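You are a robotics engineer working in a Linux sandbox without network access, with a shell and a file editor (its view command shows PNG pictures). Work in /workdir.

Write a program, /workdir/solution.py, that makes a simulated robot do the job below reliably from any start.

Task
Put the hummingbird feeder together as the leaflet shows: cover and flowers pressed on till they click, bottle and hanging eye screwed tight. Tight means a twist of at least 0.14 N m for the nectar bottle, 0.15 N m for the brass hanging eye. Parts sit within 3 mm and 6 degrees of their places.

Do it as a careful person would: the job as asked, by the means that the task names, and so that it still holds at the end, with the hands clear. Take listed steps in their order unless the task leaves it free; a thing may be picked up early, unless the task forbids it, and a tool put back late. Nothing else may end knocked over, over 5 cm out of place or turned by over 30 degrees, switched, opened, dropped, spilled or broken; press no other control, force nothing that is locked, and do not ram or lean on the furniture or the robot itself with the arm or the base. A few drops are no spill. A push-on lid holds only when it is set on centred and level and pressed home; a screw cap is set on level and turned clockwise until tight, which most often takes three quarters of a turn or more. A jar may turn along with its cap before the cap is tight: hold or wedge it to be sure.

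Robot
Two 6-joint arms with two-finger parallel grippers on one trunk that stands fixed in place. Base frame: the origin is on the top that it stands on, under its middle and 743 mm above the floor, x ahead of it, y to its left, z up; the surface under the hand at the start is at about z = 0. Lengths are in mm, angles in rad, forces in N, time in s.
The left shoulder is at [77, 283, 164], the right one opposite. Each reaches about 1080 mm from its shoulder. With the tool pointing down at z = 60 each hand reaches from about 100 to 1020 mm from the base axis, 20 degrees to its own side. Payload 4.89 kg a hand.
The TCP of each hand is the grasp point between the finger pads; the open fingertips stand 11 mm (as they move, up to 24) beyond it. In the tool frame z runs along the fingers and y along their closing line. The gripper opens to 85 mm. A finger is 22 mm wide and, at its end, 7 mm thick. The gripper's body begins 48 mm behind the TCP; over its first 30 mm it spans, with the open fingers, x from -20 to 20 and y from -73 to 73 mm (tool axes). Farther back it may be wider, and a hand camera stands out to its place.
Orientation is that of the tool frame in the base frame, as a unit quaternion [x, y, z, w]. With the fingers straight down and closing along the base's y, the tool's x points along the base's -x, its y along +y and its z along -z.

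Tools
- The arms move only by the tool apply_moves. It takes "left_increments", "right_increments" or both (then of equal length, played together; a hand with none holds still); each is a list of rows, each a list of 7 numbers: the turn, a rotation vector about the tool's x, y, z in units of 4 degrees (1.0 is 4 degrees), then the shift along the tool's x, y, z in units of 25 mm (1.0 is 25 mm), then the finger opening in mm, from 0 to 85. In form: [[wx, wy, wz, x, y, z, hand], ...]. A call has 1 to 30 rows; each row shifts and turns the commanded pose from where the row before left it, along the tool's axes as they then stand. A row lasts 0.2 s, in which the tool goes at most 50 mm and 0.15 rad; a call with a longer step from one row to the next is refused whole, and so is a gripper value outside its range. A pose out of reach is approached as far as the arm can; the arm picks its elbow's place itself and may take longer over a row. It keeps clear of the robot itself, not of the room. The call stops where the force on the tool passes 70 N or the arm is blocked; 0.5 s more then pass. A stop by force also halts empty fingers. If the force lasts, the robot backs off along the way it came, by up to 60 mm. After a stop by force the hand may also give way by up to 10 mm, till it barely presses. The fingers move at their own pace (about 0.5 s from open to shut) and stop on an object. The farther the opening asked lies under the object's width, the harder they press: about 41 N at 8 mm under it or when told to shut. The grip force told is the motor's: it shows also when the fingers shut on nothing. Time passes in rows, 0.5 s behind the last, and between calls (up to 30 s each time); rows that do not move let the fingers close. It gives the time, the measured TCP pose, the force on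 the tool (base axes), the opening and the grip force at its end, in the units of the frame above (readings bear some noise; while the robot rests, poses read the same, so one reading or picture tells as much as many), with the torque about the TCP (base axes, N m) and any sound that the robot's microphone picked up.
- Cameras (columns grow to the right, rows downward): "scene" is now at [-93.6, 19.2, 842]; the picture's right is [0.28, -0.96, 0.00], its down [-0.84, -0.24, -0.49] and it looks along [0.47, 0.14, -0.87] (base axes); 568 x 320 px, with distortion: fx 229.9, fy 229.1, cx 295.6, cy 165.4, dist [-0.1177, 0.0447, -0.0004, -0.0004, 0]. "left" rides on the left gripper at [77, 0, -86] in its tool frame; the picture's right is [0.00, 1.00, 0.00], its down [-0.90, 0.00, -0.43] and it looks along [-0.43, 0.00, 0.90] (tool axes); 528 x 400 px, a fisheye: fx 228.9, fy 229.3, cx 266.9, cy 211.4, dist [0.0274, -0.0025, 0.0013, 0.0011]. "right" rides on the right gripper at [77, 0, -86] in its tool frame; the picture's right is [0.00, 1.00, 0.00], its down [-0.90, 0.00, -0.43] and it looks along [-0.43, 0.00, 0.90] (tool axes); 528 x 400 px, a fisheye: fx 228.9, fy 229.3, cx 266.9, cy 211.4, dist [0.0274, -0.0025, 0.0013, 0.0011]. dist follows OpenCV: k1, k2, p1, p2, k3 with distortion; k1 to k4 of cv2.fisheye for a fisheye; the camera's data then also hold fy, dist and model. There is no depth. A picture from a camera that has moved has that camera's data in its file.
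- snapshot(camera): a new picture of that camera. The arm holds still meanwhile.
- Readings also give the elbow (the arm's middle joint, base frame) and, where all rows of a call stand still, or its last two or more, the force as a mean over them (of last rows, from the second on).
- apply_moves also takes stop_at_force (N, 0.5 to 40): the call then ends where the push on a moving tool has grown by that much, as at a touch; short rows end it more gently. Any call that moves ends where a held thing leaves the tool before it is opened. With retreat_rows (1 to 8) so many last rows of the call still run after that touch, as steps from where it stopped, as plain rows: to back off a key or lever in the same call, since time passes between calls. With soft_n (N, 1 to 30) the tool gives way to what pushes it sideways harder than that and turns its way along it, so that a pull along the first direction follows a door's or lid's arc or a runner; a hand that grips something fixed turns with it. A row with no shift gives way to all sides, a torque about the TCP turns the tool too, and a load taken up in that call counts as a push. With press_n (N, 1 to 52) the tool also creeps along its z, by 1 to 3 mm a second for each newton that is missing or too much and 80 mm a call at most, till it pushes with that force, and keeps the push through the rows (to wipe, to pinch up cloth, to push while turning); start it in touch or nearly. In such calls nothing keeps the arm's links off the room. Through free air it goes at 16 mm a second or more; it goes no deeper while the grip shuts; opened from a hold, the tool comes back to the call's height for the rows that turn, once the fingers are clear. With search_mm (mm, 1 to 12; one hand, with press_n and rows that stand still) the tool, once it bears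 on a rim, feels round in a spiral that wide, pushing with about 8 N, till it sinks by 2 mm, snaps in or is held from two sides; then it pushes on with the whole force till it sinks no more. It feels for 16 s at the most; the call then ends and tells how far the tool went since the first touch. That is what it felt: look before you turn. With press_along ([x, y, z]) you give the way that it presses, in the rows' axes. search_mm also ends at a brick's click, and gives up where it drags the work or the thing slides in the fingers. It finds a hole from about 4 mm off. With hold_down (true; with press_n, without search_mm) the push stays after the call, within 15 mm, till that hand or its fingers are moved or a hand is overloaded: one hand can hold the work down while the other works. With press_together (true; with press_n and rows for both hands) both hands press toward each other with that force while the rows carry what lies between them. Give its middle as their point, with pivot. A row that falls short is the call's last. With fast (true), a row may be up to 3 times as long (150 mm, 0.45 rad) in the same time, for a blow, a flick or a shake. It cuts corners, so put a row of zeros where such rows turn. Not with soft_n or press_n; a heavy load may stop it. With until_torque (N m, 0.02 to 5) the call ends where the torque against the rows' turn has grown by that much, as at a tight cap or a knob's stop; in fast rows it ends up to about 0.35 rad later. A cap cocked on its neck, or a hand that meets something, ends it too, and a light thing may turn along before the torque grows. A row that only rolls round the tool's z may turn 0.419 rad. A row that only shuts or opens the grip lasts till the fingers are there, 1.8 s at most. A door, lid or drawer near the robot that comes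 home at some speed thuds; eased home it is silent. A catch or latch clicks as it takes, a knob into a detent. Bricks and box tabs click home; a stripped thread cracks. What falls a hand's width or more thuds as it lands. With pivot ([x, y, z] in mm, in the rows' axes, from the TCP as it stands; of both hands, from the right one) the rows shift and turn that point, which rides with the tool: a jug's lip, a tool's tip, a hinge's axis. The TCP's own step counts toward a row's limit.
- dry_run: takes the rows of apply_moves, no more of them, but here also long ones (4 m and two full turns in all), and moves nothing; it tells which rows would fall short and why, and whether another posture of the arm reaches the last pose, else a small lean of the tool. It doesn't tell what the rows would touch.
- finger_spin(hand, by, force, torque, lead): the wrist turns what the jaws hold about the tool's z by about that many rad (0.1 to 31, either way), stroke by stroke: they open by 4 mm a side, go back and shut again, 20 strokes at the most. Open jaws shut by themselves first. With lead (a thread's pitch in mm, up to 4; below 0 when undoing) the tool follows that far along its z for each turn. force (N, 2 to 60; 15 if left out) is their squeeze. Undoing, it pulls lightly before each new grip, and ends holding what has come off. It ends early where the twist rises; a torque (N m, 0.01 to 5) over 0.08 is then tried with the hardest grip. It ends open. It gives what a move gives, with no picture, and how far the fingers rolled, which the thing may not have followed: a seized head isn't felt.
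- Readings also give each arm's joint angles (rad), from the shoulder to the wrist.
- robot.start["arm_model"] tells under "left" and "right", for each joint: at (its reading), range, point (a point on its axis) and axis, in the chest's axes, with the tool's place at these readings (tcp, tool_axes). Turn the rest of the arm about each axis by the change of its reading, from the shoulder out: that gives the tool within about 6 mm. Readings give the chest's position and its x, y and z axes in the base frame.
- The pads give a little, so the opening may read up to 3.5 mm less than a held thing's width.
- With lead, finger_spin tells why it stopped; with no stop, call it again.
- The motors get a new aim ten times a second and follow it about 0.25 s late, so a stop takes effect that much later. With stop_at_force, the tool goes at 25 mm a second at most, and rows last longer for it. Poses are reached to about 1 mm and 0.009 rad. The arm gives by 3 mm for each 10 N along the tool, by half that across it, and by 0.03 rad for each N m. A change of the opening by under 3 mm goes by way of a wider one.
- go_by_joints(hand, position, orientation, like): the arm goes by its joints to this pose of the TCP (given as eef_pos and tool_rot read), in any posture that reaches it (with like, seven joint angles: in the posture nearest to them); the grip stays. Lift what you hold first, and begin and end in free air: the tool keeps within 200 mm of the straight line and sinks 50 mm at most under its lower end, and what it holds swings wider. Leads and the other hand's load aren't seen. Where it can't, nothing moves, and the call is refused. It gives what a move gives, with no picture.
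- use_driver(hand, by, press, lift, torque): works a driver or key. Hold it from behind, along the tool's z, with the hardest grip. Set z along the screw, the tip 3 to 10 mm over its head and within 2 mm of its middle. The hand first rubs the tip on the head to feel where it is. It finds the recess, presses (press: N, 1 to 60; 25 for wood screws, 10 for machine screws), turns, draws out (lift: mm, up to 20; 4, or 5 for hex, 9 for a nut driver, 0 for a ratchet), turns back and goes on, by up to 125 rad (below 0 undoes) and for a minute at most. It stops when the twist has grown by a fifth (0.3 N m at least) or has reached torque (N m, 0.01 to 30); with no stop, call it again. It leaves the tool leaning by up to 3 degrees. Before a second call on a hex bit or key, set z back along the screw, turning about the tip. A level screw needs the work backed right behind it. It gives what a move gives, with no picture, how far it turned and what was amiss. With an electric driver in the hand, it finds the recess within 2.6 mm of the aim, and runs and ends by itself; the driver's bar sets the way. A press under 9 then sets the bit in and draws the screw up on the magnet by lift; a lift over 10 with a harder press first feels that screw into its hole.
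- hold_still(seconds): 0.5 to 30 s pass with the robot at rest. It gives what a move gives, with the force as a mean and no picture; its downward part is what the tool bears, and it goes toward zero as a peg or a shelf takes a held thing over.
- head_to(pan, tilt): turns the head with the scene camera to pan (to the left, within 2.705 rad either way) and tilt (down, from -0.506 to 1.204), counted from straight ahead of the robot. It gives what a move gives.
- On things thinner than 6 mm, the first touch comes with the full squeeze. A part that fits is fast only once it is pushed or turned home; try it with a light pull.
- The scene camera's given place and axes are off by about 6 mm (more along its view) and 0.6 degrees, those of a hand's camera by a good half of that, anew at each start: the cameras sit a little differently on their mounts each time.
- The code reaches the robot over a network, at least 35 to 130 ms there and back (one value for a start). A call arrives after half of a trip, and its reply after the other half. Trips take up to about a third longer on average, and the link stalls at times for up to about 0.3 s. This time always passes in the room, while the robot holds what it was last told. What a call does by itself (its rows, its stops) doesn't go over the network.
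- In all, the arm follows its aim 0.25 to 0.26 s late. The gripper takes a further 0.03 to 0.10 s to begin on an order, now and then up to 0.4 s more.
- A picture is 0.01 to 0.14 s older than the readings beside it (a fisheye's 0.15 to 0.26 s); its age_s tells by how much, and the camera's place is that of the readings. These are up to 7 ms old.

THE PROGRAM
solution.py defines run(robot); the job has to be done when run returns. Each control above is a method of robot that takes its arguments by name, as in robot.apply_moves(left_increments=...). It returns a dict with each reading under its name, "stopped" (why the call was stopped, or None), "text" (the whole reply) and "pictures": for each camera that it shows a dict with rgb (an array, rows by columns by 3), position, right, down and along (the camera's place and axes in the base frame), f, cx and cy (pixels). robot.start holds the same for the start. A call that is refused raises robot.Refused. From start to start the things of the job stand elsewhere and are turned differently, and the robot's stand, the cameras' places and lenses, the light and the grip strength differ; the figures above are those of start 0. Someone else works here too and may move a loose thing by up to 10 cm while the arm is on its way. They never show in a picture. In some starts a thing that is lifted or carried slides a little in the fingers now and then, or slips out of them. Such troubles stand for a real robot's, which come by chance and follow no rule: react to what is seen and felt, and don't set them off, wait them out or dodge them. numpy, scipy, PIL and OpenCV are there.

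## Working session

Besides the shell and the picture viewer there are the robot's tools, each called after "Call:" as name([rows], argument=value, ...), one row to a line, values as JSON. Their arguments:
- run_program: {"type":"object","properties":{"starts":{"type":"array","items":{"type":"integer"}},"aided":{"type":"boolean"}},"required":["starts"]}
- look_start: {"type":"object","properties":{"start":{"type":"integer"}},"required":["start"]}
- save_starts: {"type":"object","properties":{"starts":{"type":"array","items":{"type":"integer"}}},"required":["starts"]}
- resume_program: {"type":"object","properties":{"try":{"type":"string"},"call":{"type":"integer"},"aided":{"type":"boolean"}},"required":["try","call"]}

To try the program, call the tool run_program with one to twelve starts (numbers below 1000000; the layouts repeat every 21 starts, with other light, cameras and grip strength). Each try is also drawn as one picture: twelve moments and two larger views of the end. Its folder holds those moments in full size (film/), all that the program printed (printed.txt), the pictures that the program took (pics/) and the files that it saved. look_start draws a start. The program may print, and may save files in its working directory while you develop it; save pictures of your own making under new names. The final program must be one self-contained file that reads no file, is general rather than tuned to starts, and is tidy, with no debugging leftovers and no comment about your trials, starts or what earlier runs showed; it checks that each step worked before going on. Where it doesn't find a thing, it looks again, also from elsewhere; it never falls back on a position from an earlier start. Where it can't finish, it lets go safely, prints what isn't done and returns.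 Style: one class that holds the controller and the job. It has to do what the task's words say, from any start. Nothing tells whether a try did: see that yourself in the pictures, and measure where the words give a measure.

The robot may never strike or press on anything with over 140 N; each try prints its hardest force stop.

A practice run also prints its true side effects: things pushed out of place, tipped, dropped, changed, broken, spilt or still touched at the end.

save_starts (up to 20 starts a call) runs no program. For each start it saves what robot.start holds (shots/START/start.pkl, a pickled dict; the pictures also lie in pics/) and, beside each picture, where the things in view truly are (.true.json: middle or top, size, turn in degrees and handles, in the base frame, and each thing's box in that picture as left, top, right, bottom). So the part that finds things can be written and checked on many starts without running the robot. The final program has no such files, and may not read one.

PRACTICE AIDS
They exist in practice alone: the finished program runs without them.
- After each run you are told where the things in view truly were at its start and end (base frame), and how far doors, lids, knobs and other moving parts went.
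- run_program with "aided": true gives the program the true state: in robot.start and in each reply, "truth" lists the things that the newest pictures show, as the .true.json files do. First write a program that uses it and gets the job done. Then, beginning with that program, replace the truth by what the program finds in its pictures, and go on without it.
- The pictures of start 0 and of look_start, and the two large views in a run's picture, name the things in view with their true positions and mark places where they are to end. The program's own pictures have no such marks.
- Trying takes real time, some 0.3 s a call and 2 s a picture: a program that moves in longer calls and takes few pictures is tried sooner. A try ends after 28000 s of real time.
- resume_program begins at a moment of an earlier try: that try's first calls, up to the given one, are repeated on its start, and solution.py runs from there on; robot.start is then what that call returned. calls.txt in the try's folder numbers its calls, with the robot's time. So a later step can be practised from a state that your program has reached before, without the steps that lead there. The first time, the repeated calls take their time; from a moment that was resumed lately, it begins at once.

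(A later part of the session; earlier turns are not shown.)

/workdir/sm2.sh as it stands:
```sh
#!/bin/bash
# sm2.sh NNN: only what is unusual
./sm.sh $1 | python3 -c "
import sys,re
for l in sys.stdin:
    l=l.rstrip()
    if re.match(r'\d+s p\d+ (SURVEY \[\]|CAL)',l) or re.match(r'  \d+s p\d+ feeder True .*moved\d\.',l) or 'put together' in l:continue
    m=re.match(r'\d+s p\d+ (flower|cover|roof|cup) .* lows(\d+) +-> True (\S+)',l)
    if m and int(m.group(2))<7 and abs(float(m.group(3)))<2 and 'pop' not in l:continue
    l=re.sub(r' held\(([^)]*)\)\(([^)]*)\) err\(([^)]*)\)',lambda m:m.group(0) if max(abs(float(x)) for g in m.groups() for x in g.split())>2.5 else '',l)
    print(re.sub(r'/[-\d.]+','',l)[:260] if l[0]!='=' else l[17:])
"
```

Call:
run_program(starts=[83,80,85,89,71,74,79,63,100,102,106,111], aided=true)

```text
start 83: the program ran to its end; ended at 973 s after 505 calls; force stops 0; side effects: none; picture: runs/040_start83/film.png
truly, at the start (base frame, mm): nectar dish middle [318.0, 149.0, 15.0], turned -100.0 degrees; copper rain roof middle [279.0, 582.0, 18.0], turned -77.0 degrees; ant moat cup middle [389.0, 306.0, 14.0], turned -155.0 degrees; feeder cover middle [113.0, 261.0, 14.0], turned 87.0 degrees; feeding flower middle [173.0, 96.0, 10.0], turned -49.0 degrees; feeding flower middle [457.0, 171.0, 10.0], turned 23.0 degrees; feeding flower middle [164.0, -46.0, 10.0], turned -107.0 degrees; feeding flower middle [426.0, -56.0, 10.0], turned -13.0 degrees; nectar bottle middle [182.0, -161.0, 96.0], turned 108.0 degrees; brass hanging eye middle [483.0, 305.0, 23.0], turned -36.0 degrees; leaflet middle [631.0, 373.0, 133.0], turned -89.0 degrees; drying block middle [305.0, -65.0, 10.0], turned -90.0 degrees
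truly, at the end (base frame, mm): nectar dish middle [312.0, 151.0, 15.0], turned -135.0 degrees; copper rain roof middle [312.0, 151.0, 174.0], turned 167.0 degrees; ant moat cup middle [312.0, 151.0, 205.0], turned -145.0 degrees; feeder cover middle [312.0, 151.0, 37.0], turned 46.0 degrees; feeding flower middle [344.0, 184.0, 36.0], turned -93.0 degrees; feeding flower middle [280.0, 118.0, 36.0], turned -6.0 degrees; feeding flower middle [279.0, 183.0, 36.0], turned 171.0 degrees; feeding flower middle [345.0, 119.0, 36.0], turned -36.0 degrees; nectar bottle middle [312.0, 151.0, 130.0], turned -119.0 degrees; brass hanging eye middle [313.0, 151.0, 242.0], turned 8.0 degrees
The feeder is put together.

start 80: the program ran to its end; ended at 1076 s after 532 calls; force stops 0; side effects: none; picture: runs/040_start80/film.png
truly, at the start (base frame, mm): nectar dish middle [302.0, 158.0, 15.0], turned 87.0 degrees; copper rain roof middle [210.0, 519.0, 18.0], turned 4.0 degrees; ant moat cup middle [122.0, 187.0, 14.0], turned 113.0 degrees; feeder cover middle [305.0, 341.0, 14.0], turned 84.0 degrees; feeding flower middle [323.0, -192.0, 10.0], turned 43.0 degrees; feeding flower middle [420.0, -23.0, 10.0], turned -159.0 degrees; feeding flower middle [202.0, -183.0, 10.0], turned -62.0 degrees; feeding flower middle [205.0, -63.0, 10.0], turned -54.0 degrees; nectar bottle middle [454.0, 169.0, 96.0], turned 53.0 degrees; brass hanging eye middle [329.0, 480.0, 23.0], turned -139.0 degrees; leaflet middle [587.0, 459.0, 133.0], turned -96.0 degrees; drying block middle [305.0, -65.0, 10.0], turned -90.0 degrees
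truly, at the end (base frame, mm): nectar dish middle [305.0, 156.0, 15.0], turned 60.0 degrees; copper rain roof middle [305.0, 155.0, 174.0], turned 167.0 degrees; ant moat cup middle [304.0, 155.0, 205.0], turned 85.0 degrees; feeder cover middle [305.0, 156.0, 37.0], turned 63.0 degrees; feeding flower middle [264.0, 177.0, 36.0], turned 60.0 degrees; feeding flower middle [345.0, 135.0, 36.0], turned 36.0 degrees; feeding flower middle [283.0, 115.0, 36.0], turned -66.0 degrees; nectar bottle middle [305.0, 156.0, 130.0], turned -178.0 degrees; brass hanging eye middle [305.0, 156.0, 242.0], turned -100.0 degrees
The feeder is put together.

start 85: the program ran to its end; ended at 1030 s after 557 calls; force stops 0; side effects: none; picture: runs/040_start85/film.png
truly, at the start (base frame, mm): nectar dish middle [218.0, 139.0, 15.0], turned 179.0 degrees; copper rain roof middle [308.0, 609.0, 18.0], turned 80.0 degrees; ant moat cup middle [212.0, 277.0, 14.0], turned 3.0 degrees; feeder cover middle [306.0, 410.0, 14.0], turned -47.0 degrees; feeding flower middle [445.0, 243.0, 10.0], turned -92.0 degrees; feeding flower middle [186.0, -133.0, 10.0], turned 70.0 degrees; feeding flower middle [382.0, 113.0, 10.0], turned 125.0 degrees; feeding flower middle [376.0, -5.0, 12.0], turned 78.0 degrees; nectar bottle middle [459.0, -40.0, 96.0], turned 5.0 degrees; brass hanging eye middle [447.0, 461.0, 23.0], turned 96.0 degrees; drying block middle [297.0, -69.0, 10.0], turned -82.0 degrees
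truly, at the end (base frame, mm): nectar dish middle [224.0, 150.0, 15.0], turned 104.0 degrees; copper rain roof middle [225.0, 149.0, 174.0], turned -72.0 degrees; ant moat cup middle [225.0, 149.0, 205.0], turned -64.0 degrees; feeder cover middle [224.0, 149.0, 37.0], turned -166.0 degrees; feeding flower middle [236.0, 105.0, 36.0], turned -169.0 degrees; feeding flower middle [180.0, 138.0, 36.0], turned 64.0 degrees; feeding flower middle [269.0, 161.0, 36.0], turned 94.0 degrees; nectar bottle middle [224.0, 149.0, 130.0], turned 110.0 degrees; brass hanging eye middle [225.0, 150.0, 242.0], turned 45.0 degrees
The feeder is put together.

start 89: the program ran to its end; ended at 1138 s after 622 calls; force stops 0; side effects: none; picture: runs/040_start89/film.png
truly, at the start (base frame, mm): nectar dish middle [267.0, 157.0, 15.0], turned -70.0 degrees; copper rain roof middle [367.0, 587.0, 18.0], turned -83.0 degrees; ant moat cup middle [200.0, 427.0, 14.0], turned -177.0 degrees; feeder cover middle [363.0, 381.0, 14.0], turned 28.0 degrees; feeding flower middle [411.0, -116.0, 10.0], turned 7.0 degrees; feeding flower middle [187.0, -75.0, 10.0], turned -118.0 degrees; feeding flower middle [338.0, -182.0, 10.0], turned -173.0 degrees; feeding flower middle [226.0, -149.0, 10.0], turned -147.0 degrees; nectar bottle middle [330.0, -65.0, 102.0], turned -90.0 degrees; brass hanging eye middle [149.0, 345.0, 23.0], turned -86.0 degrees; drying block middle [305.0, -65.0, 10.0], turned -90.0 degrees
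truly, at the end (base frame, mm): nectar dish middle [273.0, 151.0, 15.0], turned -94.0 degrees; copper rain roof middle [273.0, 151.0, 174.0], turned -170.0 degrees; ant moat cup middle [274.0, 151.0, 205.0], turned 152.0 degrees; feeder cover middle [274.0, 151.0, 37.0], turned -6.0 degrees; feeding flower middle [278.0, 197.0, 36.0], turned -5.0 degrees; feeding flower middle [319.0, 146.0, 36.0], turned -138.0 degrees; feeding flower middle [269.0, 105.0, 36.0], turned 165.0 degrees; feeding flower middle [228.0, 156.0, 36.0], turned -122.0 degrees; nectar bottle middle [274.0, 151.0, 130.0], turned 68.0 degrees; brass hanging eye middle [274.0, 151.0, 242.0], turned -4.0 degrees
The feeder is put together.

start 71: the program ran to its end; ended at 1078 s after 557 calls; force stops 0; side effects: none; picture: runs/040_start71/film.png
truly, at the start (base frame, mm): nectar dish middle [318.0, 42.0, 15.0], turned -85.0 degrees; copper rain roof middle [284.0, 527.0, 18.0], turned 143.0 degrees; ant moat cup middle [104.0, 223.0, 14.0], turned -161.0 degrees; feeder cover middle [387.0, 241.0, 14.0], turned -158.0 degrees; feeding flower middle [162.0, -204.0, 10.0], turned -109.0 degrees; feeding flower middle [164.0, -50.0, 10.0], turned -133.0 degrees; feeding flower middle [175.0, -127.0, 10.0], turned 43.0 degrees; feeding flower middle [388.0, -133.0, 10.0], turned -156.0 degrees; nectar bottle middle [420.0, -218.0, 96.0], turned 71.0 degrees; brass hanging eye middle [211.0, 280.0, 23.0], turned -90.0 degrees; leaflet middle [634.0, 317.0, 133.0], turned -86.0 degrees; drying block middle [305.0, -165.0, 10.0], turned -90.0 degrees
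truly, at the end (base frame, mm): nectar dish middle [319.0, 47.0, 15.0], turned -104.0 degrees; copper rain roof middle [319.0, 48.0, 174.0], turned 32.0 degrees; ant moat cup middle [319.0, 47.0, 205.0], turned 147.0 degrees; feeder cover middle [319.0, 47.0, 37.0], turned 166.0 degrees; feeding flower middle [308.0, 3.0, 36.0], turned -94.0 degrees; feeding flower middle [330.0, 92.0, 36.0], turned 168.0 degrees; feeding flower middle [274.0, 59.0, 36.0], turned 44.0 degrees; feeding flower middle [364.0, 36.0, 36.0], turned -141.0 degrees; nectar bottle middle [319.0, 47.0, 130.0], turned -128.0 degrees; brass hanging eye middle [319.0, 47.0, 242.0], turned -18.0 degrees
Trying again: the nectar bottle is not home yet
The feeder is put together.

start 74: the program ran to its end; ended at 1037 s after 573 calls; force stops 0; side effects: none; picture: runs/040_start74/film.png
truly, at the start (base frame, mm): nectar dish middle [281.0, 91.0, 15.0], turned -90.0 degrees; copper rain roof middle [380.0, 576.0, 18.0], turned 56.0 degrees; ant moat cup middle [171.0, 373.0, 14.0], turned 123.0 degrees; feeder cover middle [345.0, 317.0, 14.0], turned -101.0 degrees; feeding flower middle [448.0, 66.0, 10.0], turned 65.0 degrees; feeding flower middle [222.0, -172.0, 10.0], turned 166.0 degrees; feeding flower middle [352.0, -91.0, 10.0], turned 14.0 degrees; feeding flower middle [172.0, -50.0, 10.0], turned -90.0 degrees; nectar bottle middle [500.0, -128.0, 96.0], turned -80.0 degrees; brass hanging eye middle [103.0, 226.0, 23.0], turned 138.0 degrees; leaflet middle [630.0, 403.0, 133.0], turned -97.0 degrees; drying block middle [417.0, -127.0, 10.0], turned -110.0 degrees
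truly, at the end (base frame, mm): nectar dish middle [283.0, 89.0, 15.0], turned -126.0 degrees; copper rain roof middle [283.0, 89.0, 174.0], turned -44.0 degrees; ant moat cup middle [284.0, 89.0, 205.0], turned 92.0 degrees; feeder cover middle [283.0, 89.0, 37.0], turned -126.0 degrees; feeding flower middle [310.0, 127.0, 36.0], turned 45.0 degrees; feeding flower middle [320.0, 62.0, 36.0], turned 159.0 degrees; feeding flower middle [246.0, 116.0, 36.0], turned 24.0 degrees; feeding flower middle [256.0, 52.0, 36.0], turned -157.0 degrees; nectar bottle middle [283.0, 89.0, 130.0], turned 51.0 degrees; brass hanging eye middle [283.0, 89.0, 242.0], turned 171.0 degrees
The feeder is put together.

start 79: the program ran to its end; ended at 1113 s after 606 calls; force stops 0; side effects: none; picture: runs/040_start79/film.png
truly, at the start (base frame, mm): nectar dish middle [271.0, 154.0, 15.0], turned 94.0 degrees; copper rain roof middle [242.0, 495.0, 18.0], turned 87.0 degrees; ant moat cup middle [473.0, 290.0, 14.0], turned 101.0 degrees; feeder cover middle [305.0, 340.0, 14.0], turned -90.0 degrees; feeding flower middle [434.0, 163.0, 10.0], turned 140.0 degrees; feeding flower middle [258.0, -159.0, 12.0], turned 134.0 degrees; feeding flower middle [434.0, 110.0, 10.0], turned -39.0 degrees; feeding flower middle [170.0, -74.0, 10.0], turned 26.0 degrees; nectar bottle middle [456.0, -64.0, 96.0], turned 101.0 degrees; brass hanging eye middle [126.0, 260.0, 23.0], turned -140.0 degrees; leaflet middle [657.0, 361.0, 133.0], turned -86.0 degrees; drying block middle [335.0, -59.0, 10.0], turned -96.0 degrees
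truly, at the end (base frame, mm): nectar dish middle [272.0, 151.0, 15.0], turned 51.0 degrees; copper rain roof middle [271.0, 151.0, 174.0], turned -93.0 degrees; ant moat cup middle [272.0, 151.0, 205.0], turned 91.0 degrees; feeder cover middle [271.0, 151.0, 37.0], turned -128.0 degrees; feeding flower middle [308.0, 122.0, 36.0], turned 102.0 degrees; feeding flower middle [243.0, 115.0, 36.0], turned 120.0 degrees; feeding flower middle [300.0, 187.0, 36.0], turned -62.0 degrees; feeding flower middle [235.0, 179.0, 36.0], turned 18.0 degrees; nectar bottle middle [271.0, 151.0, 130.0], turned -130.0 degrees; brass hanging eye middle [272.0, 151.0, 242.0], turned -3.0 degrees
Trying again: the nectar bottle is not home yet
The feeder is put together.

start 63: the program ran to its end; ended at 1026 s after 542 calls; force stops 0; side effects: none; picture: runs/040_start63/film.png
truly, at the start (base frame, mm): nectar dish middle [300.0, 100.0, 15.0], turned -178.0 degrees; copper rain roof middle [276.0, 480.0, 18.0], turned -10.0 degrees; ant moat cup middle [151.0, 200.0, 14.0], turned -59.0 degrees; feeder cover middle [296.0, 288.0, 14.0], turned -81.0 degrees; feeding flower middle [166.0, 84.0, 10.0], turned 171.0 degrees; feeding flower middle [379.0, -200.0, 10.0], turned -152.0 degrees; feeding flower middle [211.0, -217.0, 10.0], turned 135.0 degrees; feeding flower middle [172.0, 0.0, 10.0], turned 2.0 degrees; nectar bottle middle [524.0, -1.0, 96.0], turned 149.0 degrees; brass hanging eye middle [452.0, 306.0, 23.0], turned 78.0 degrees; leaflet middle [613.0, 370.0, 133.0], turned -98.0 degrees; drying block middle [305.0, -115.0, 10.0], turned -90.0 degrees
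truly, at the end (base frame, mm): nectar dish middle [291.0, 99.0, 15.0], turned 139.0 degrees; copper rain roof middle [292.0, 99.0, 174.0], turned -69.0 degrees; ant moat cup middle [292.0, 99.0, 205.0], turned -104.0 degrees; feeder cover middle [292.0, 99.0, 37.0], turned -131.0 degrees; feeding flower middle [262.0, 64.0, 36.0], turned 100.0 degrees; feeding flower middle [326.0, 69.0, 36.0], turned -149.0 degrees; feeding flower middle [257.0, 129.0, 36.0], turned 110.0 degrees; feeding flower middle [321.0, 134.0, 36.0], turned -38.0 degrees; nectar bottle middle [292.0, 99.0, 130.0], turned -93.0 degrees; brass hanging eye middle [291.0, 99.0, 242.0], turned 158.0 degrees
Trying again: the nectar bottle is not home yet
The feeder is put together.

start 100: the program ran to its end; ended at 1190 s after 627 calls; force stops 0; side effects: none; picture: runs/040_start100/film.png
truly, at the start (base frame, mm): nectar dish middle [271.0, 154.0, 15.0], turned 94.0 degrees; copper rain roof middle [242.0, 495.0, 18.0], turned 87.0 degrees; ant moat cup middle [473.0, 290.0, 14.0], turned 101.0 degrees; feeder cover middle [305.0, 340.0, 14.0], turned -90.0 degrees; feeding flower middle [434.0, 163.0, 10.0], turned 140.0 degrees; feeding flower middle [258.0, -159.0, 12.0], turned 134.0 degrees; feeding flower middle [434.0, 110.0, 10.0], turned -39.0 degrees; feeding flower middle [170.0, -74.0, 10.0], turned 26.0 degrees; nectar bottle middle [456.0, -64.0, 96.0], turned 101.0 degrees; brass hanging eye middle [126.0, 260.0, 23.0], turned -140.0 degrees; leaflet middle [657.0, 361.0, 133.0], turned -86.0 degrees; drying block middle [335.0, -59.0, 10.0], turned -96.0 degrees
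truly, at the end (base frame, mm): nectar dish middle [264.0, 172.0, 15.0], turned 52.0 degrees; copper rain roof middle [264.0, 173.0, 174.0], turned -90.0 degrees; ant moat cup middle [264.0, 172.0, 205.0], turned 79.0 degrees; feeder cover middle [264.0, 172.0, 37.0], turned -123.0 degrees; feeding flower middle [302.0, 147.0, 36.0], turned 107.0 degrees; feeding flower middle [238.0, 133.0, 36.0], turned 121.0 degrees; feeding flower middle [289.0, 210.0, 36.0], turned -72.0 degrees; feeding flower middle [225.0, 197.0, 36.0], turned 7.0 degrees; nectar bottle middle [264.0, 172.0, 130.0], turned -124.0 degrees; brass hanging eye middle [264.0, 172.0, 242.0], turned -5.0 degrees
Trying again: the hanging eye is not home yet
The feeder is put together.

start 102: the program ran to its end; ended at 932 s after 519 calls; force stops 0; side effects: none; picture: runs/040_start102/film.png
truly, at the start (base frame, mm): nectar dish middle [239.0, 29.0, 15.0], turned 41.0 degrees; copper rain roof middle [-82.0, -186.0, 18.0], turned -23.0 degrees; ant moat cup middle [292.0, -239.0, 14.0], turned -138.0 degrees; feeder cover middle [95.0, -106.0, 14.0], turned 43.0 degrees; feeding flower middle [385.0, 304.0, 10.0], turned 35.0 degrees; feeding flower middle [503.0, 103.0, 10.0], turned -86.0 degrees; feeding flower middle [273.0, 235.0, 10.0], turned 158.0 degrees; feeding flower middle [400.0, 65.0, 10.0], turned -73.0 degrees; nectar bottle middle [584.0, 211.0, 96.0], turned -131.0 degrees; brass hanging eye middle [97.0, 138.0, 23.0], turned -139.0 degrees; long cart board middle [862.0, 793.0, 36.0], turned 45.0 degrees; long cart board middle [893.0, 762.0, 36.0], turned 45.0 degrees
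truly, at the end (base frame, mm): nectar dish middle [239.0, 26.0, 15.0], turned -9.0 degrees; copper rain roof middle [238.0, 27.0, 174.0], turned -83.0 degrees; ant moat cup middle [238.0, 27.0, 205.0], turned -122.0 degrees; feeder cover middle [238.0, 26.0, 37.0], turned -9.0 degrees; feeding flower middle [231.0, -19.0, 36.0], turned -64.0 degrees; feeding flower middle [245.0, 72.0, 36.0], turned -95.0 degrees; feeding flower middle [284.0, 19.0, 36.0], turned 104.0 degrees; feeding flower middle [193.0, 33.0, 36.0], turned -111.0 degrees; nectar bottle middle [238.0, 26.0, 130.0], turned -24.0 degrees; brass hanging eye middle [239.0, 26.0, 242.0], turned -24.0 degrees
The feeder is put together.

start 106: the program ran to its end; ended at 1192 s after 591 calls; force stops 0; side effects: none; picture: runs/040_start106/film.png
truly, at the start (base frame, mm): nectar dish middle [218.0, 139.0, 15.0], turned 179.0 degrees; copper rain roof middle [308.0, 609.0, 18.0], turned 80.0 degrees; ant moat cup middle [212.0, 277.0, 14.0], turned 3.0 degrees; feeder cover middle [306.0, 410.0, 14.0], turned -47.0 degrees; feeding flower middle [445.0, 243.0, 10.0], turned -92.0 degrees; feeding flower middle [186.0, -133.0, 10.0], turned 70.0 degrees; feeding flower middle [382.0, 113.0, 10.0], turned 125.0 degrees; feeding flower middle [376.0, -5.0, 12.0], turned 78.0 degrees; nectar bottle middle [459.0, -40.0, 96.0], turned 5.0 degrees; brass hanging eye middle [447.0, 461.0, 23.0], turned 96.0 degrees; drying block middle [297.0, -69.0, 10.0], turned -82.0 degrees; leaflet middle [633.0, 449.0, 133.0], turned -108.0 degrees
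truly, at the end (base frame, mm): nectar dish middle [212.0, 138.0, 15.0], turned 120.0 degrees; copper rain roof middle [211.0, 138.0, 174.0], turned -67.0 degrees; ant moat cup middle [212.0, 139.0, 205.0], turned -42.0 degrees; feeder cover middle [212.0, 138.0, 37.0], turned -149.0 degrees; feeding flower middle [236.0, 99.0, 36.0], turned -152.0 degrees; feeding flower middle [188.0, 177.0, 36.0], turned 25.0 degrees; feeding flower middle [173.0, 114.0, 36.0], turned 81.0 degrees; feeding flower middle [251.0, 162.0, 36.0], turned 101.0 degrees; nectar bottle middle [212.0, 138.0, 130.0], turned 129.0 degrees; brass hanging eye middle [212.0, 138.0, 242.0], turned 33.0 degrees
The feeder is put together.

start 111: the program ran to its end; ended at 1080 s after 570 calls; force stops 0; side effects: none; picture: runs/040_start111/film.png
truly, at the start (base frame, mm): nectar dish middle [364.0, 110.0, 15.0], turned -78.0 degrees; copper rain roof middle [206.0, 526.0, 18.0], turned 104.0 degrees; ant moat cup middle [274.0, 286.0, 14.0], turned -104.0 degrees; feeder cover middle [437.0, 369.0, 14.0], turned -166.0 degrees; feeding flower middle [209.0, 241.0, 10.0], turned -107.0 degrees; feeding flower middle [202.0, -103.0, 10.0], turned 71.0 degrees; feeding flower middle [419.0, -78.0, 10.0], turned 133.0 degrees; feeding flower middle [399.0, -138.0, 10.0], turned 84.0 degrees; nectar bottle middle [156.0, 108.0, 96.0], turned -128.0 degrees; brass hanging eye middle [191.0, 183.0, 23.0], turned -167.0 degrees; leaflet middle [669.0, 291.0, 133.0], turned -81.0 degrees; drying block middle [305.0, -115.0, 10.0], turned -90.0 degrees
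truly, at the end (base frame, mm): nectar dish middle [361.0, 97.0, 15.0], turned -159.0 degrees; copper rain roof middle [360.0, 97.0, 174.0], turned -143.0 degrees; ant moat cup middle [360.0, 98.0, 205.0], turned 179.0 degrees; feeder cover middle [361.0, 97.0, 37.0], turned 111.0 degrees; feeding flower middle [344.0, 140.0, 36.0], turned 171.0 degrees; feeding flower middle [404.0, 114.0, 36.0], turned 17.0 degrees; feeding flower middle [378.0, 55.0, 36.0], turned 65.0 degrees; feeding flower middle [318.0, 81.0, 36.0], turned 17.0 degrees; nectar bottle middle [361.0, 97.0, 130.0], turned -79.0 degrees; brass hanging eye middle [361.0, 97.0, 242.0], turned -55.0 degrees
Trying again: the feeding flower turned in the fingers
The feeder is put together.
```

```bash
cd /workdir && ./sm2.sh 040 | cut -c1-230
```

```text
040_start100
291s p33 flower r w27.9 lean9 t85 PUT flower (225.5 -18.2 2.4) tilt32
334s p37 flower r w27.5 lean25 t51 PUT flower (451.6 107.7 0.0) tilt0
408s p44 bottle r w5.5 lean0 t0 lows1 .13 .15 .23 .28 -> True 0.2 @484
636s p62 eye r w5.8 lean0 t4 dyaw-0 ['pop'] t5 dyaw-0 lows15  -> True 2.6 @746
  !! Trying again: the hanging eye is not home yet ['snap']
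  768s p66 NOTE poke right 4 False
784s p67 eye r w6.0 lean0 lows0 .06 .10 .09 .11 .10 .18 .16 .23 .22 -> True -1.6 @921
934s p78 eye r w5.9 lean0
  951s p78 NOTE CYC 1 steps 12 pop 0 rel 0 Flat (1.0) Fz (5.0 1.1) T0.18
961s p79 eye r w5.9 lean0
  978s p79 NOTE CYC 2 steps 12 pop 0 rel 0 Flat (0.8) Fz (4.4 1.5) T0.17
988s p80 eye r w6.1 lean0
  1004s p80 NOTE CYC 0 steps 12 pop 0 rel 0 Flat (1.0) Fz (4.1 1.1) T0.15
1014s p81 eye r w6.1 lean0
  1032s p81 NOTE CYC 1 steps 12 pop 0 rel 0 Flat (1.8) Fz (3.8 0.8) T0.13
1042s p82 eye r w6.0 lean0
  1059s p82 NOTE CYC 2 steps 12 pop 0 rel 0 Flat (1.3) Fz (3.7 1.1) T0.12
1069s p83 eye r w5.9 lean0
  1086s p83 NOTE CYC 0 steps 12 pop 0 rel 0 Flat (1.7) Fz (4.4 1.1) T0.11
1097s p84 eye r w5.9 lean0
  1114s p84 NOTE CYC 1 steps 12 pop 0 rel 0 Flat (0.9) Fz (4.0 1.1) T0.10
1124s p85 eye r w6.0 lean0
  1140s p85 NOTE CYC 2 steps 12 pop 0 rel 0 Flat (1.3) Fz (4.1 0.5) T0.10
1152s p86 eye r w6.0 lean0 ['pop']
  1157s p86 NOTE CYC 0 steps 1 pop 1 rel 0 Flat (2.8) Fz (6.9 0.0) T0.05 ['snap']
  1183s p87 NOTE poke right 4 False
040_start102
300s p34 bottle r w5.4 lean0 t0 lows1 .10 .19 .19 .20 .26 -> True 0.3 @374
495s p49 eye r w5.9 lean23 t0 dyaw-0 PUT eye (395.0 -130.8 -0.3) tilt0
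537s p52 eye r w6.1 lean0 t0 dyaw-0 lows2 .08 .04 .09 .11 .13 .15 .16 .21 .20 .21 -> True -1.2 @689
702s p63 eye r w6.2 lean0
  717s p63 NOTE CYC 2 steps 12 pop 0 rel 0 Flat (1.1) Fz (4.3 1.5) T0.15
726s p64 eye r w6.0 lean0
  742s p64 NOTE CYC 0 steps 12 pop 0 rel 0 Flat (1.1) Fz (4.3 0.9) T0.19
752s p65 eye r w5.9 lean0
  768s p65 NOTE CYC 1 steps 12 pop 0 rel 0 Flat (1.1) Fz (4.6 1.4) T0.18
778s p66 eye r w6.0 lean0
  794s p66 NOTE CYC 2 steps 12 pop 0 rel 0 Flat (1.0) Fz (4.4 1.0) T0.17
803s p67 eye r w6.2 lean0
  819s p67 NOTE CYC 0 steps 12 pop 0 rel 0 Flat (1.8) Fz (4.8 1.0) T0.14
828s p68 eye r w6.1 lean0
  844s p68 NOTE CYC 1 steps 12 pop 0 rel 0 Flat (0.9) Fz (4.2 1.3) T0.15
854s p69 eye r w6.0 lean0
  870s p69 NOTE CYC 2 steps 12 pop 0 rel 0 Flat (1.0) Fz (3.3 0.8) T0.12
882s p70 eye r w6.0 lean0
  897s p70 NOTE CYC 0 steps 12 pop 0 rel 0 Flat (1.4) Fz (3.3 1.1) T0.12
910s p71 eye r w6.2 lean0
  925s p71 NOTE CYC 1 steps 12 pop 0 rel 0 Flat (1.1) Fz (4.4 1.2) T0.10
040_start106
212s p25 flower r w27.6 lean2 t85 PUT flower (396.3 135.7 3.2) tilt43
256s p29 flower r w27.6 lean14 t52 PUT flower (430.4 82.1 -0.0) tilt0
412s p44 bottle r w5.6 lean0 t0 lows1 .14 .15 .20 .23 .22 -> True 0.2 @487
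655s p62 eye l w5.9 lean0 t0 dyaw0 lows4 .07 .11 .14 .15 .17 .14 .17 .21 .27 -> True 0.3 @818
830s p73 eye l w5.9 lean0
  847s p73 NOTE CYC 0 steps 12 pop 0 rel 0 Flat (1.3) Fz (4.0 1.3) T0.20
858s p74 eye l w6.2 lean0
  874s p74 NOTE CYC 1 steps 12 pop 0 rel 0 Flat (1.3) Fz (4.5 1.5) T0.18
884s p75 eye l w6.2 lean0
  900s p75 NOTE CYC 2 steps 12 pop 0 rel 0 Flat (0.9) Fz (4.2 0.9) T0.18
911s p76 eye l w5.9 lean0 ['pop']
  923s p76 NOTE CYC 0 steps 7 pop 1 rel 0 Flat (2.0) Fz (5.8 0.4) T0.13 ['snap']
  948s p77 NOTE poke right 4 False
966s p78 eye l w5.7 lean0
  983s p78 NOTE CYC 1 steps 12 pop 0 rel 0 Flat (0.8) Fz (3.9 0.9) T0.19
995s p79 eye l w5.9 lean0
  1012s p79 NOTE CYC 2 steps 12 pop 0 rel 0 Flat (0.7) Fz (3.8 0.7) T0.17
1022s p80 eye l w6.2 lean0 ['pop']
  1030s p80 NOTE CYC 0 steps 3 pop 1 rel 0 Flat (1.6) Fz (4.1 1.1) T0.10 ['snap']
  1057s p81 NOTE poke right 4 False
1079s p82 eye l w6.0 lean0 ['pop']
  1096s p82 NOTE CYC 1 steps 12 pop 0 rel 1 Flat (0.9) Fz (3.6 0.8) T0.06 ['snap']
  1120s p83 NOTE poke right 4 False
1143s p84 eye l w7.8 lean0 ['pop']
  1161s p84 NOTE CYC 2 steps 12 pop 0 rel 1 Flat (0.8) Fz (4.0 1.7) T0.17 ['snap']
  1184s p85 NOTE poke right 4 False
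040_start111
244s p28 flower r w26.9 lean0
  !! Trying again: the feeding flower turned in the fingers held(0.5 -0.0 10.0)(0.0 0.0 -0.0) err(-1.4 -0.8 -56.7) t4 PUT flower (475.4 -79.6 -5.1) tilt0
  309s p34 rec flower 1 True (487.7 -101.2 3.1) tilt51 moved24.9 err(-0.5 0.4 0.6) t51
328s p36 flower r w27.6 lean25 t51 PUT flower (521.7 -44.7 0.7) tilt0
405s p43 bottle r w5.7 lean0 t0 lows1 .15 .22 .19 .22 -> True 0.1 @481
664s p61 eye r w6.1 lean0 t0 dyaw-0 lows2 .11 .08 .11 .10 .10 .16 .23 .16 .21 .31 -> True 0.2 @817
835s p72 eye r w5.9 lean0
  852s p72 NOTE CYC 1 steps 12 pop 0 rel 0 Flat (0.7) Fz (4.1 1.3) T0.05
863s p73 eye r w6.1 lean0
  879s p73 NOTE CYC 2 steps 12 pop 0 rel 0 Flat (0.8) Fz (4.0 0.8) T0.21
889s p74 eye r w5.9 lean0
  906s p74 NOTE CYC 0 steps 12 pop 0 rel 0 Flat (1.0) Fz (4.8 0.5) T0.17
916s p75 eye r w5.9 lean0
  934s p75 NOTE CYC 1 steps 12 pop 0 rel 0 Flat (0.9) Fz (4.6 1.4) T0.16
945s p76 eye r w5.8 lean0
  962s p76 NOTE CYC 2 steps 12 pop 0 rel 0 Flat (0.7) Fz (4.6 0.8) T0.16
973s p77 eye r w6.3 lean0
  990s p77 NOTE CYC 0 steps 12 pop 0 rel 0 Flat (1.3) Fz (4.6 0.9) T0.16
1001s p78 eye r w6.1 lean0
  1018s p78 NOTE CYC 1 steps 12 pop 0 rel 0 Flat (0.6) Fz (3.7 1.2) T0.14
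1029s p79 eye r w5.6 lean0
  1046s p79 NOTE CYC 2 steps 12 pop 0 rel 0 Flat (0.7) Fz (3.5 0.9) T0.14
1057s p80 eye r w6.1 lean0
  1074s p80 NOTE CYC 0 steps 12 pop 0 rel 0 Flat (1.5) Fz (4.0 1.1) T0.09
040_start63
359s p40 bottle r w5.7 lean0 t0 ['pop'] lows1  -> True 3.5 @404
  !! Trying again: the nectar bottle is not home yet ['snap']
  425s p44 NOTE poke right 4 False
439s p45 bottle r w5.3 lean0 lows0 .15 .24 .25 -> True 0.0 @473
628s p57 eye r w5.6 lean0 t0 dyaw0 lows2 .08 .07 .09 .08 .13 .15 .12 .21 .26 -> True -0.2 @774
791s p68 eye r w6.2 lean0
  806s p68 NOTE CYC 0 steps 12 pop 0 rel 0 Flat (1.3) Fz (3.9 1.3) T0.16
818s p69 eye r w5.9 lean0
  834s p69 NOTE CYC 1 steps 12 pop 0 rel 0 Flat (0.9) Fz (4.2 1.0) T0.16
845s p70 eye r w6.0 lean0
  861s p70 NOTE CYC 2 steps 12 pop 0 rel 0 Flat (0.7) Fz (3.3 1.1) T0.16
871s p71 eye r w6.3 lean0
  887s p71 NOTE CYC 0 steps 12 pop 0 rel 0 Flat (1.1) Fz (4.4 0.8) T0.14
897s p72 eye r w6.4 lean0
  913s p72 NOTE CYC 1 steps 12 pop 0 rel 0 Flat (1.2) Fz (4.5 1.1) T0.13
923s p73 eye r w6.2 lean0
  939s p73 NOTE CYC 2 steps 12 pop 0 rel 0 Flat (0.8) Fz (5.3 1.0) T0.11
950s p74 eye r w6.0 lean0
  966s p74 NOTE CYC 0 steps 12 pop 0 rel 0 Flat (1.7) Fz (3.4 0.7) T0.08
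976s p75 eye r w6.2 lean0
  992s p75 NOTE CYC 1 steps 12 pop 0 rel 0 Flat (0.8) Fz (4.0 1.6) T0.10
1003s p76 eye r w6.4 lean0
  1019s p76 NOTE CYC 2 steps 12 pop 0 rel 0 Flat (0.9) Fz (4.7 0.9) T0.09
040_start71
388s p40 bottle r w5.7 lean0 t0 ['pop'] lows1  -> True 3.3 @437
  !! Trying again: the nectar bottle is not home yet ['snap']
  460s p44 NOTE poke right 4 False
480s p45 bottle r w5.5 lean0 lows0 .13 .20 .23 .18 -> True -0.1 @518
670s p57 eye r w6.0 lean0 t0 dyaw0 lows2 .04 .07 .08 .12 .17 .12 .17 .18 .18 .26 -> True -0.1 @818
836s p68 eye r w7.1 lean0
  852s p68 NOTE CYC 0 steps 12 pop 0 rel 0 Flat (1.0) Fz (3.2 1.5) T0.15
863s p69 eye r w6.1 lean0
  879s p69 NOTE CYC 1 steps 12 pop 0 rel 0 Flat (1.0) Fz (4.6 1.6) T0.21
889s p70 eye r w6.1 lean0
  906s p70 NOTE CYC 2 steps 12 pop 0 rel 0 Flat (0.9) Fz (4.5 1.1) T0.21
916s p71 eye r w6.0 lean0
  932s p71 NOTE CYC 0 steps 12 pop 0 rel 0 Flat (1.5) Fz (5.0 0.9) T0.18
942s p72 eye r w6.1 lean0
  958s p72 NOTE CYC 1 steps 12 pop 0 rel 0 Flat (1.2) Fz (4.7 1.1) T0.17
969s p73 eye r w5.8 lean0
  985s p73 NOTE CYC 2 steps 12 pop 0 rel 0 Flat (1.2) Fz (4.4 1.0) T0.18
995s p74 eye r w6.1 lean0
  1012s p74 NOTE CYC 0 steps 12 pop 0 rel 0 Flat (1.2) Fz (3.8 0.9) T0.14
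1025s p75 eye r w6.1 lean0
  1042s p75 NOTE CYC 1 steps 12 pop 0 rel 0 Flat (0.9) Fz (4.8 1.4) T0.13
1054s p76 eye r w6.1 lean0
  1070s p76 NOTE CYC 2 steps 12 pop 0 rel 0 Flat (1.4) Fz (3.9 1.5) T0.11
040_start74
  78s p11 feeder True (284.4 97.0) moved11.2 err(3.4 6.0 0.0) t0 dyaw0
  83s p12 feeder True (283.7 86.9) moved10.1 err(2.7 -4.1 0.0) t0 dyaw0
374s p40 cup l w47.9 lean34 t0 PUT cup (438.9 244.6 0.1) tilt0
416s p43 bottle r w5.7 lean0 t0 lows2 .17 .15 .22 .22 -> True 0.2 @497
634s p57 eye r w6.0 lean0 t0 dyaw-0 lows2 .06 .05 .07 .09 .11 .16 .17 .21 .21 .19 -> True 0.0 @782
795s p68 eye r w5.9 lean0
  812s p68 NOTE CYC 1 steps 12 pop 0 rel 0 Flat (1.1) Fz (4.8 0.9) T0.19
824s p69 eye r w5.9 lean0
  840s p69 NOTE CYC 2 steps 12 pop 0 rel 0 Flat (1.0) Fz (4.0 1.1) T0.18
852s p70 eye r w6.0 lean0
  868s p70 NOTE CYC 0 steps 12 pop 0 rel 0 Flat (1.8) Fz (3.9 1.0) T0.15
878s p71 eye r w6.2 lean0
  894s p71 NOTE CYC 1 steps 12 pop 0 rel 0 Flat (0.9) Fz (4.7 1.2) T0.15
904s p72 eye r w5.9 lean0
  921s p72 NOTE CYC 2 steps 12 pop 0 rel 0 Flat (1.0) Fz (4.4 1.3) T0.14
932s p73 eye r w5.9 lean0
  948s p73 NOTE CYC 0 steps 12 pop 0 rel 0 Flat (1.3) Fz (5.0 0.9) T0.12
960s p74 eye r w6.0 lean0
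  976s p74 NOTE CYC 1 steps 12 pop 0 rel 0 Flat (1.0) Fz (3.3 0.7) T0.13
986s p75 eye r w5.7 lean0
  1002s p75 NOTE CYC 2 steps 12 pop 0 rel 0 Flat (0.8) Fz (3.7 1.1) T0.12
1013s p76 eye r w6.1 lean0
  1030s p76 NOTE CYC 0 steps 12 pop 0 rel 0 Flat (1.7) Fz (4.8 0.4) T0.10
040_start79
301s p33 flower r w27.9 lean9 t86 PUT flower (223.9 -20.0 2.9) tilt31
345s p37 flower r w27.7 lean25 t51 PUT flower (450.8 106.7 1.0) tilt0
426s p44 bottle r w5.6 lean0 t0 ['pop'] lows1  -> True 3.9 @475
  !! Trying again: the nectar bottle is not home yet ['snap']
  495s p48 NOTE poke right 4 False
510s p49 bottle r w5.5 lean0
  545s p50 NOTE right hand out of reach, approached as far as the arm can: row 13 (row 13: the arm would meet the other arm; short by 7.0 mm
  546s p50 NOTE right hand out of reach, approached as far as the arm can: row 1 (row 1: the arm would meet the other arm; short by 5.0 mm an lows0 .15 .21 .24 .22 -> True 0.2 @546
  561s p53 feeder True (263.0 151.1) moved13.2 err(-9.0 2.1 -0.6) t0 dyaw-0 rod(263.2 151.6)
702s p65 eye r w6.0 lean0 t0 dyaw-0 lows3 .10 .07 .08 .10 .11 .13 .16 .19 .20 .22 -> True 0.0 @856
872s p76 eye r w7.3 lean0
  888s p76 NOTE CYC 0 steps 12 pop 0 rel 0 Flat (1.1) Fz (4.4 1.6) T0.05
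899s p77 eye r w5.9 lean0
  914s p77 NOTE CYC 1 steps 12 pop 0 rel 0 Flat (1.1) Fz (3.5 1.1) T0.17
925s p78 eye r w5.9 lean0
  941s p78 NOTE CYC 2 steps 12 pop 0 rel 0 Flat (1.2) Fz (3.9 1.0) T0.14
951s p79 eye r w6.0 lean0
  967s p79 NOTE CYC 0 steps 12 pop 0 rel 0 Flat (1.6) Fz (4.3 1.3) T0.13
978s p80 eye r w5.9 lean0
  994s p80 NOTE CYC 1 steps 12 pop 0 rel 0 Flat (0.9) Fz (4.4 1.3) T0.12
1005s p81 eye r w5.9 lean0
  1021s p81 NOTE CYC 2 steps 12 pop 0 rel 0 Flat (1.1) Fz (4.5 1.1) T0.13
1032s p82 eye r w6.0 lean0
  1049s p82 NOTE CYC 0 steps 12 pop 0 rel 0 Flat (1.5) Fz (4.2 1.0) T0.11
1062s p83 eye r w5.7 lean0
  1078s p83 NOTE CYC 1 steps 12 pop 0 rel 0 Flat (1.2) Fz (5.4 1.0) T0.09
1089s p84 eye r w6.2 lean0
  1105s p84 NOTE CYC 2 steps 12 pop 0 rel 0 Flat (1.1) Fz (4.9 0.8) T0.08
040_start80
340s p36 bottle r w5.8 lean0 t0 lows1 .15 .22 .24 -> True 0.3 @411
600s p54 eye l w5.9 lean0 t1 dyaw-0 lows2 .10 .07 .11 .19 .15 .20 .21 .21 -> True -1.1 @745
757s p65 eye l w6.1 lean0
  774s p65 NOTE CYC 1 steps 12 pop 0 rel 0 Flat (0.8) Fz (3.4 0.9) T0.19
783s p66 eye l w6.2 lean0
  800s p66 NOTE CYC 2 steps 12 pop 0 rel 0 Flat (1.5) Fz (3.9 1.2) T0.17
809s p67 eye l w5.8 lean0 ['pop']
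  820s p67 NOTE CYC 0 steps 6 pop 1 rel 0 Flat (1.3) Fz (4.8 0.8) T0.16 ['snap']
  848s p68 NOTE poke right 4 False
866s p69 eye l w6.1 lean0
  882s p69 NOTE CYC 1 steps 12 pop 0 rel 0 Flat (1.0) Fz (4.4 1.2) T0.18
892s p70 eye l w6.0 lean0
  908s p70 NOTE CYC 2 steps 12 pop 0 rel 0 Flat (1.0) Fz (4.2 1.0) T0.18
918s p71 eye l w6.0 lean0 ['pop']
  929s p71 NOTE CYC 0 steps 6 pop 1 rel 0 Flat (1.2) Fz (3.5 0.9) T0.13 ['snap']
  956s p72 NOTE poke right 4 False
974s p73 eye l w6.1 lean0
  991s p73 NOTE CYC 1 steps 12 pop 0 rel 0 Flat (1.2) Fz (5.5 0.9) T0.19
1000s p74 eye l w6.1 lean0
  1017s p74 NOTE CYC 2 steps 12 pop 0 rel 0 Flat (1.1) Fz (4.8 1.6) T0.20
1027s p75 eye l w5.9 lean0 ['pop']
  1044s p75 NOTE CYC 0 steps 12 pop 1 rel 0 Flat (1.3) Fz (4.9 1.1) T0.17 ['snap']
  1069s p76 NOTE poke right 4 False
040_start83
337s p37 bottle r w5.4 lean0 held(1.4 0.1 24.5)(0.2 -0.5 0.0) err(-0.0 0.6 1.4) t0 lows1 .16 .19 .20 .24 -> True 0.1 @411
578s p55 eye r w5.7 lean0 t0 dyaw-0 lows2 .08 .08 .06 .11 .17 .12 .22 .22 -> True -1.0 @727
740s p66 eye r w5.9 lean0
  757s p66 NOTE CYC 0 steps 12 pop 0 rel 0 Flat (1.8) Fz (3.7 1.5) T0.15
766s p67 eye r w5.8 lean0
  783s p67 NOTE CYC 1 steps 12 pop 0 rel 0 Flat (1.2) Fz (4.8 0.8) T0.11
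794s p68 eye r w6.1 lean0
  810s p68 NOTE CYC 2 steps 12 pop 0 rel 0 Flat (1.3) Fz (4.1 0.4) T0.11
821s p69 eye r w6.2 lean0
  837s p69 NOTE CYC 0 steps 12 pop 0 rel 0 Flat (2.1) Fz (3.6 1.0) T0.08
846s p70 eye r w6.0 lean0
  863s p70 NOTE CYC 1 steps 12 pop 0 rel 0 Flat (1.4) Fz (4.1 1.2) T0.08
872s p71 eye r w5.8 lean0
  889s p71 NOTE CYC 2 steps 12 pop 0 rel 0 Flat (1.0) Fz (4.0 0.9) T0.07
899s p72 eye r w6.1 lean0
  915s p72 NOTE CYC 0 steps 12 pop 0 rel 0 Flat (1.8) Fz (3.5 1.2) T0.08
925s p73 eye r w5.8 lean0
  941s p73 NOTE CYC 1 steps 12 pop 0 rel 0 Flat (1.2) Fz (4.9 0.8) T0.07
951s p74 eye r w5.9 lean0
  968s p74 NOTE CYC 2 steps 12 pop 0 rel 0 Flat (0.9) Fz (4.7 0.6) T0.07
040_start85
  76s p11 feeder False (221.0 136.1) moved0.0 err(3.0 -2.9 0.0) t0 dyaw1
  99s p13 feeder True (223.7 137.1) moved11.4 err(5.7 -1.9 0.0) t0 dyaw-0
224s p26 flower r w27.9 lean2 t85 PUT flower (396.3 137.1 2.9) tilt43
263s p30 flower r w27.5 lean25 t51 PUT flower (429.1 83.6 0.8) tilt0
411s p45 bottle r w5.6 lean0 t0 lows1 .12 .16 .18 .21 .24 -> True 0.2 @485
652s p63 eye l w5.8 lean0 t0 dyaw-1 lows2 .12 .13 .16 .14 .23 .18 .20 -> True -1.1 @795
806s p74 eye l w6.0 lean0
  821s p74 NOTE CYC 0 steps 12 pop 0 rel 0 Flat (1.4) Fz (4.5 1.2) T0.17
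833s p75 eye l w6.0 lean0
  848s p75 NOTE CYC 1 steps 12 pop 0 rel 0 Flat (1.3) Fz (3.9 0.7) T0.15
858s p76 eye l w5.8 lean0
  873s p76 NOTE CYC 2 steps 12 pop 0 rel 0 Flat (1.0) Fz (4.5 1.2) T0.15
883s p77 eye l w6.1 lean0
  898s p77 NOTE CYC 0 steps 12 pop 0 rel 0 Flat (1.3) Fz (3.6 0.6) T0.13
908s p78 eye l w5.8 lean0
  924s p78 NOTE CYC 1 steps 12 pop 0 rel 0 Flat (1.4) Fz (4.3 1.2) T0.12
933s p79 eye l w6.0 lean0
  949s p79 NOTE CYC 2 steps 12 pop 0 rel 0 Flat (0.9) Fz (4.1 0.9) T0.11
959s p80 eye l w6.1 lean0
  975s p80 NOTE CYC 0 steps 12 pop 0 rel 0 Flat (1.1) Fz (4.9 1.0) T0.12
984s p81 eye l w5.6 lean0
  1000s p81 NOTE CYC 1 steps 12 pop 0 rel 0 Flat (1.2) Fz (4.6 1.2) T0.10
1010s p82 eye l w6.2 lean0
  1025s p82 NOTE CYC 2 steps 12 pop 0 rel 0 Flat (1.5) Fz (4.1 1.0) T0.10
040_start89
235s p24 flower r w26.9 lean0 t0 ['snap'] lows2  -> True 2.2 @260
382s p37 cup r w46.8 lean23 t0 PUT cup (267.6 375.9 -0.3) tilt0
421s p41 eye r w6.2 lean23
  422s p41 NOTE right hand out of reach, approached as far as the arm can: row 2 (row 2: the arm would meet the robot's body; short by 4.0 mm t0 dyaw-0 PUT eye (456.8 45.5 1.8) tilt0
477s p46 bottle r w5.6 lean0 t1 lows2 .07 .13 .16 .22 .24 -> True 0.5 @559
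728s p64 eye r w6.0 lean0 t0 dyaw0 lows3 .08 .11 .12 .15 .12 .18 .29 -> True -1.0 @886
900s p75 eye r w6.0 lean0
  916s p75 NOTE CYC 1 steps 12 pop 0 rel 0 Flat (0.8) Fz (4.9 0.8) T0.16
927s p76 eye r w6.2 lean0
  943s p76 NOTE CYC 2 steps 12 pop 0 rel 0 Flat (0.9) Fz (3.9 1.0) T0.14
954s p77 eye r w6.0 lean0
  970s p77 NOTE CYC 0 steps 12 pop 0 rel 0 Flat (1.5) Fz (4.6 0.8) T0.13
980s p78 eye r w5.9 lean0
  996s p78 NOTE CYC 1 steps 12 pop 0 rel 0 Flat (0.9) Fz (3.6 0.8) T0.12
1006s p79 eye r w6.1 lean0
  1022s p79 NOTE CYC 2 steps 12 pop 0 rel 0 Flat (0.8) Fz (3.8 1.0) T0.12
1032s p80 eye r w6.2 lean0
  1048s p80 NOTE CYC 0 steps 12 pop 0 rel 0 Flat (1.0) Fz (4.2 1.1) T0.12
1059s p81 eye r w5.9 lean0
  1076s p81 NOTE CYC 1 steps 12 pop 0 rel 0 Flat (1.2) Fz (4.4 1.1) T0.09
1086s p82 eye r w6.2 lean0
  1102s p82 NOTE CYC 2 steps 12 pop 0 rel 0 Flat (1.3) Fz (4.4 0.9) T0.09
1114s p83 eye r w6.2 lean0
  1130s p83 NOTE CYC 0 steps 12 pop 0 rel 0 Flat (1.2) Fz (4.8 0.7) T0.09
```

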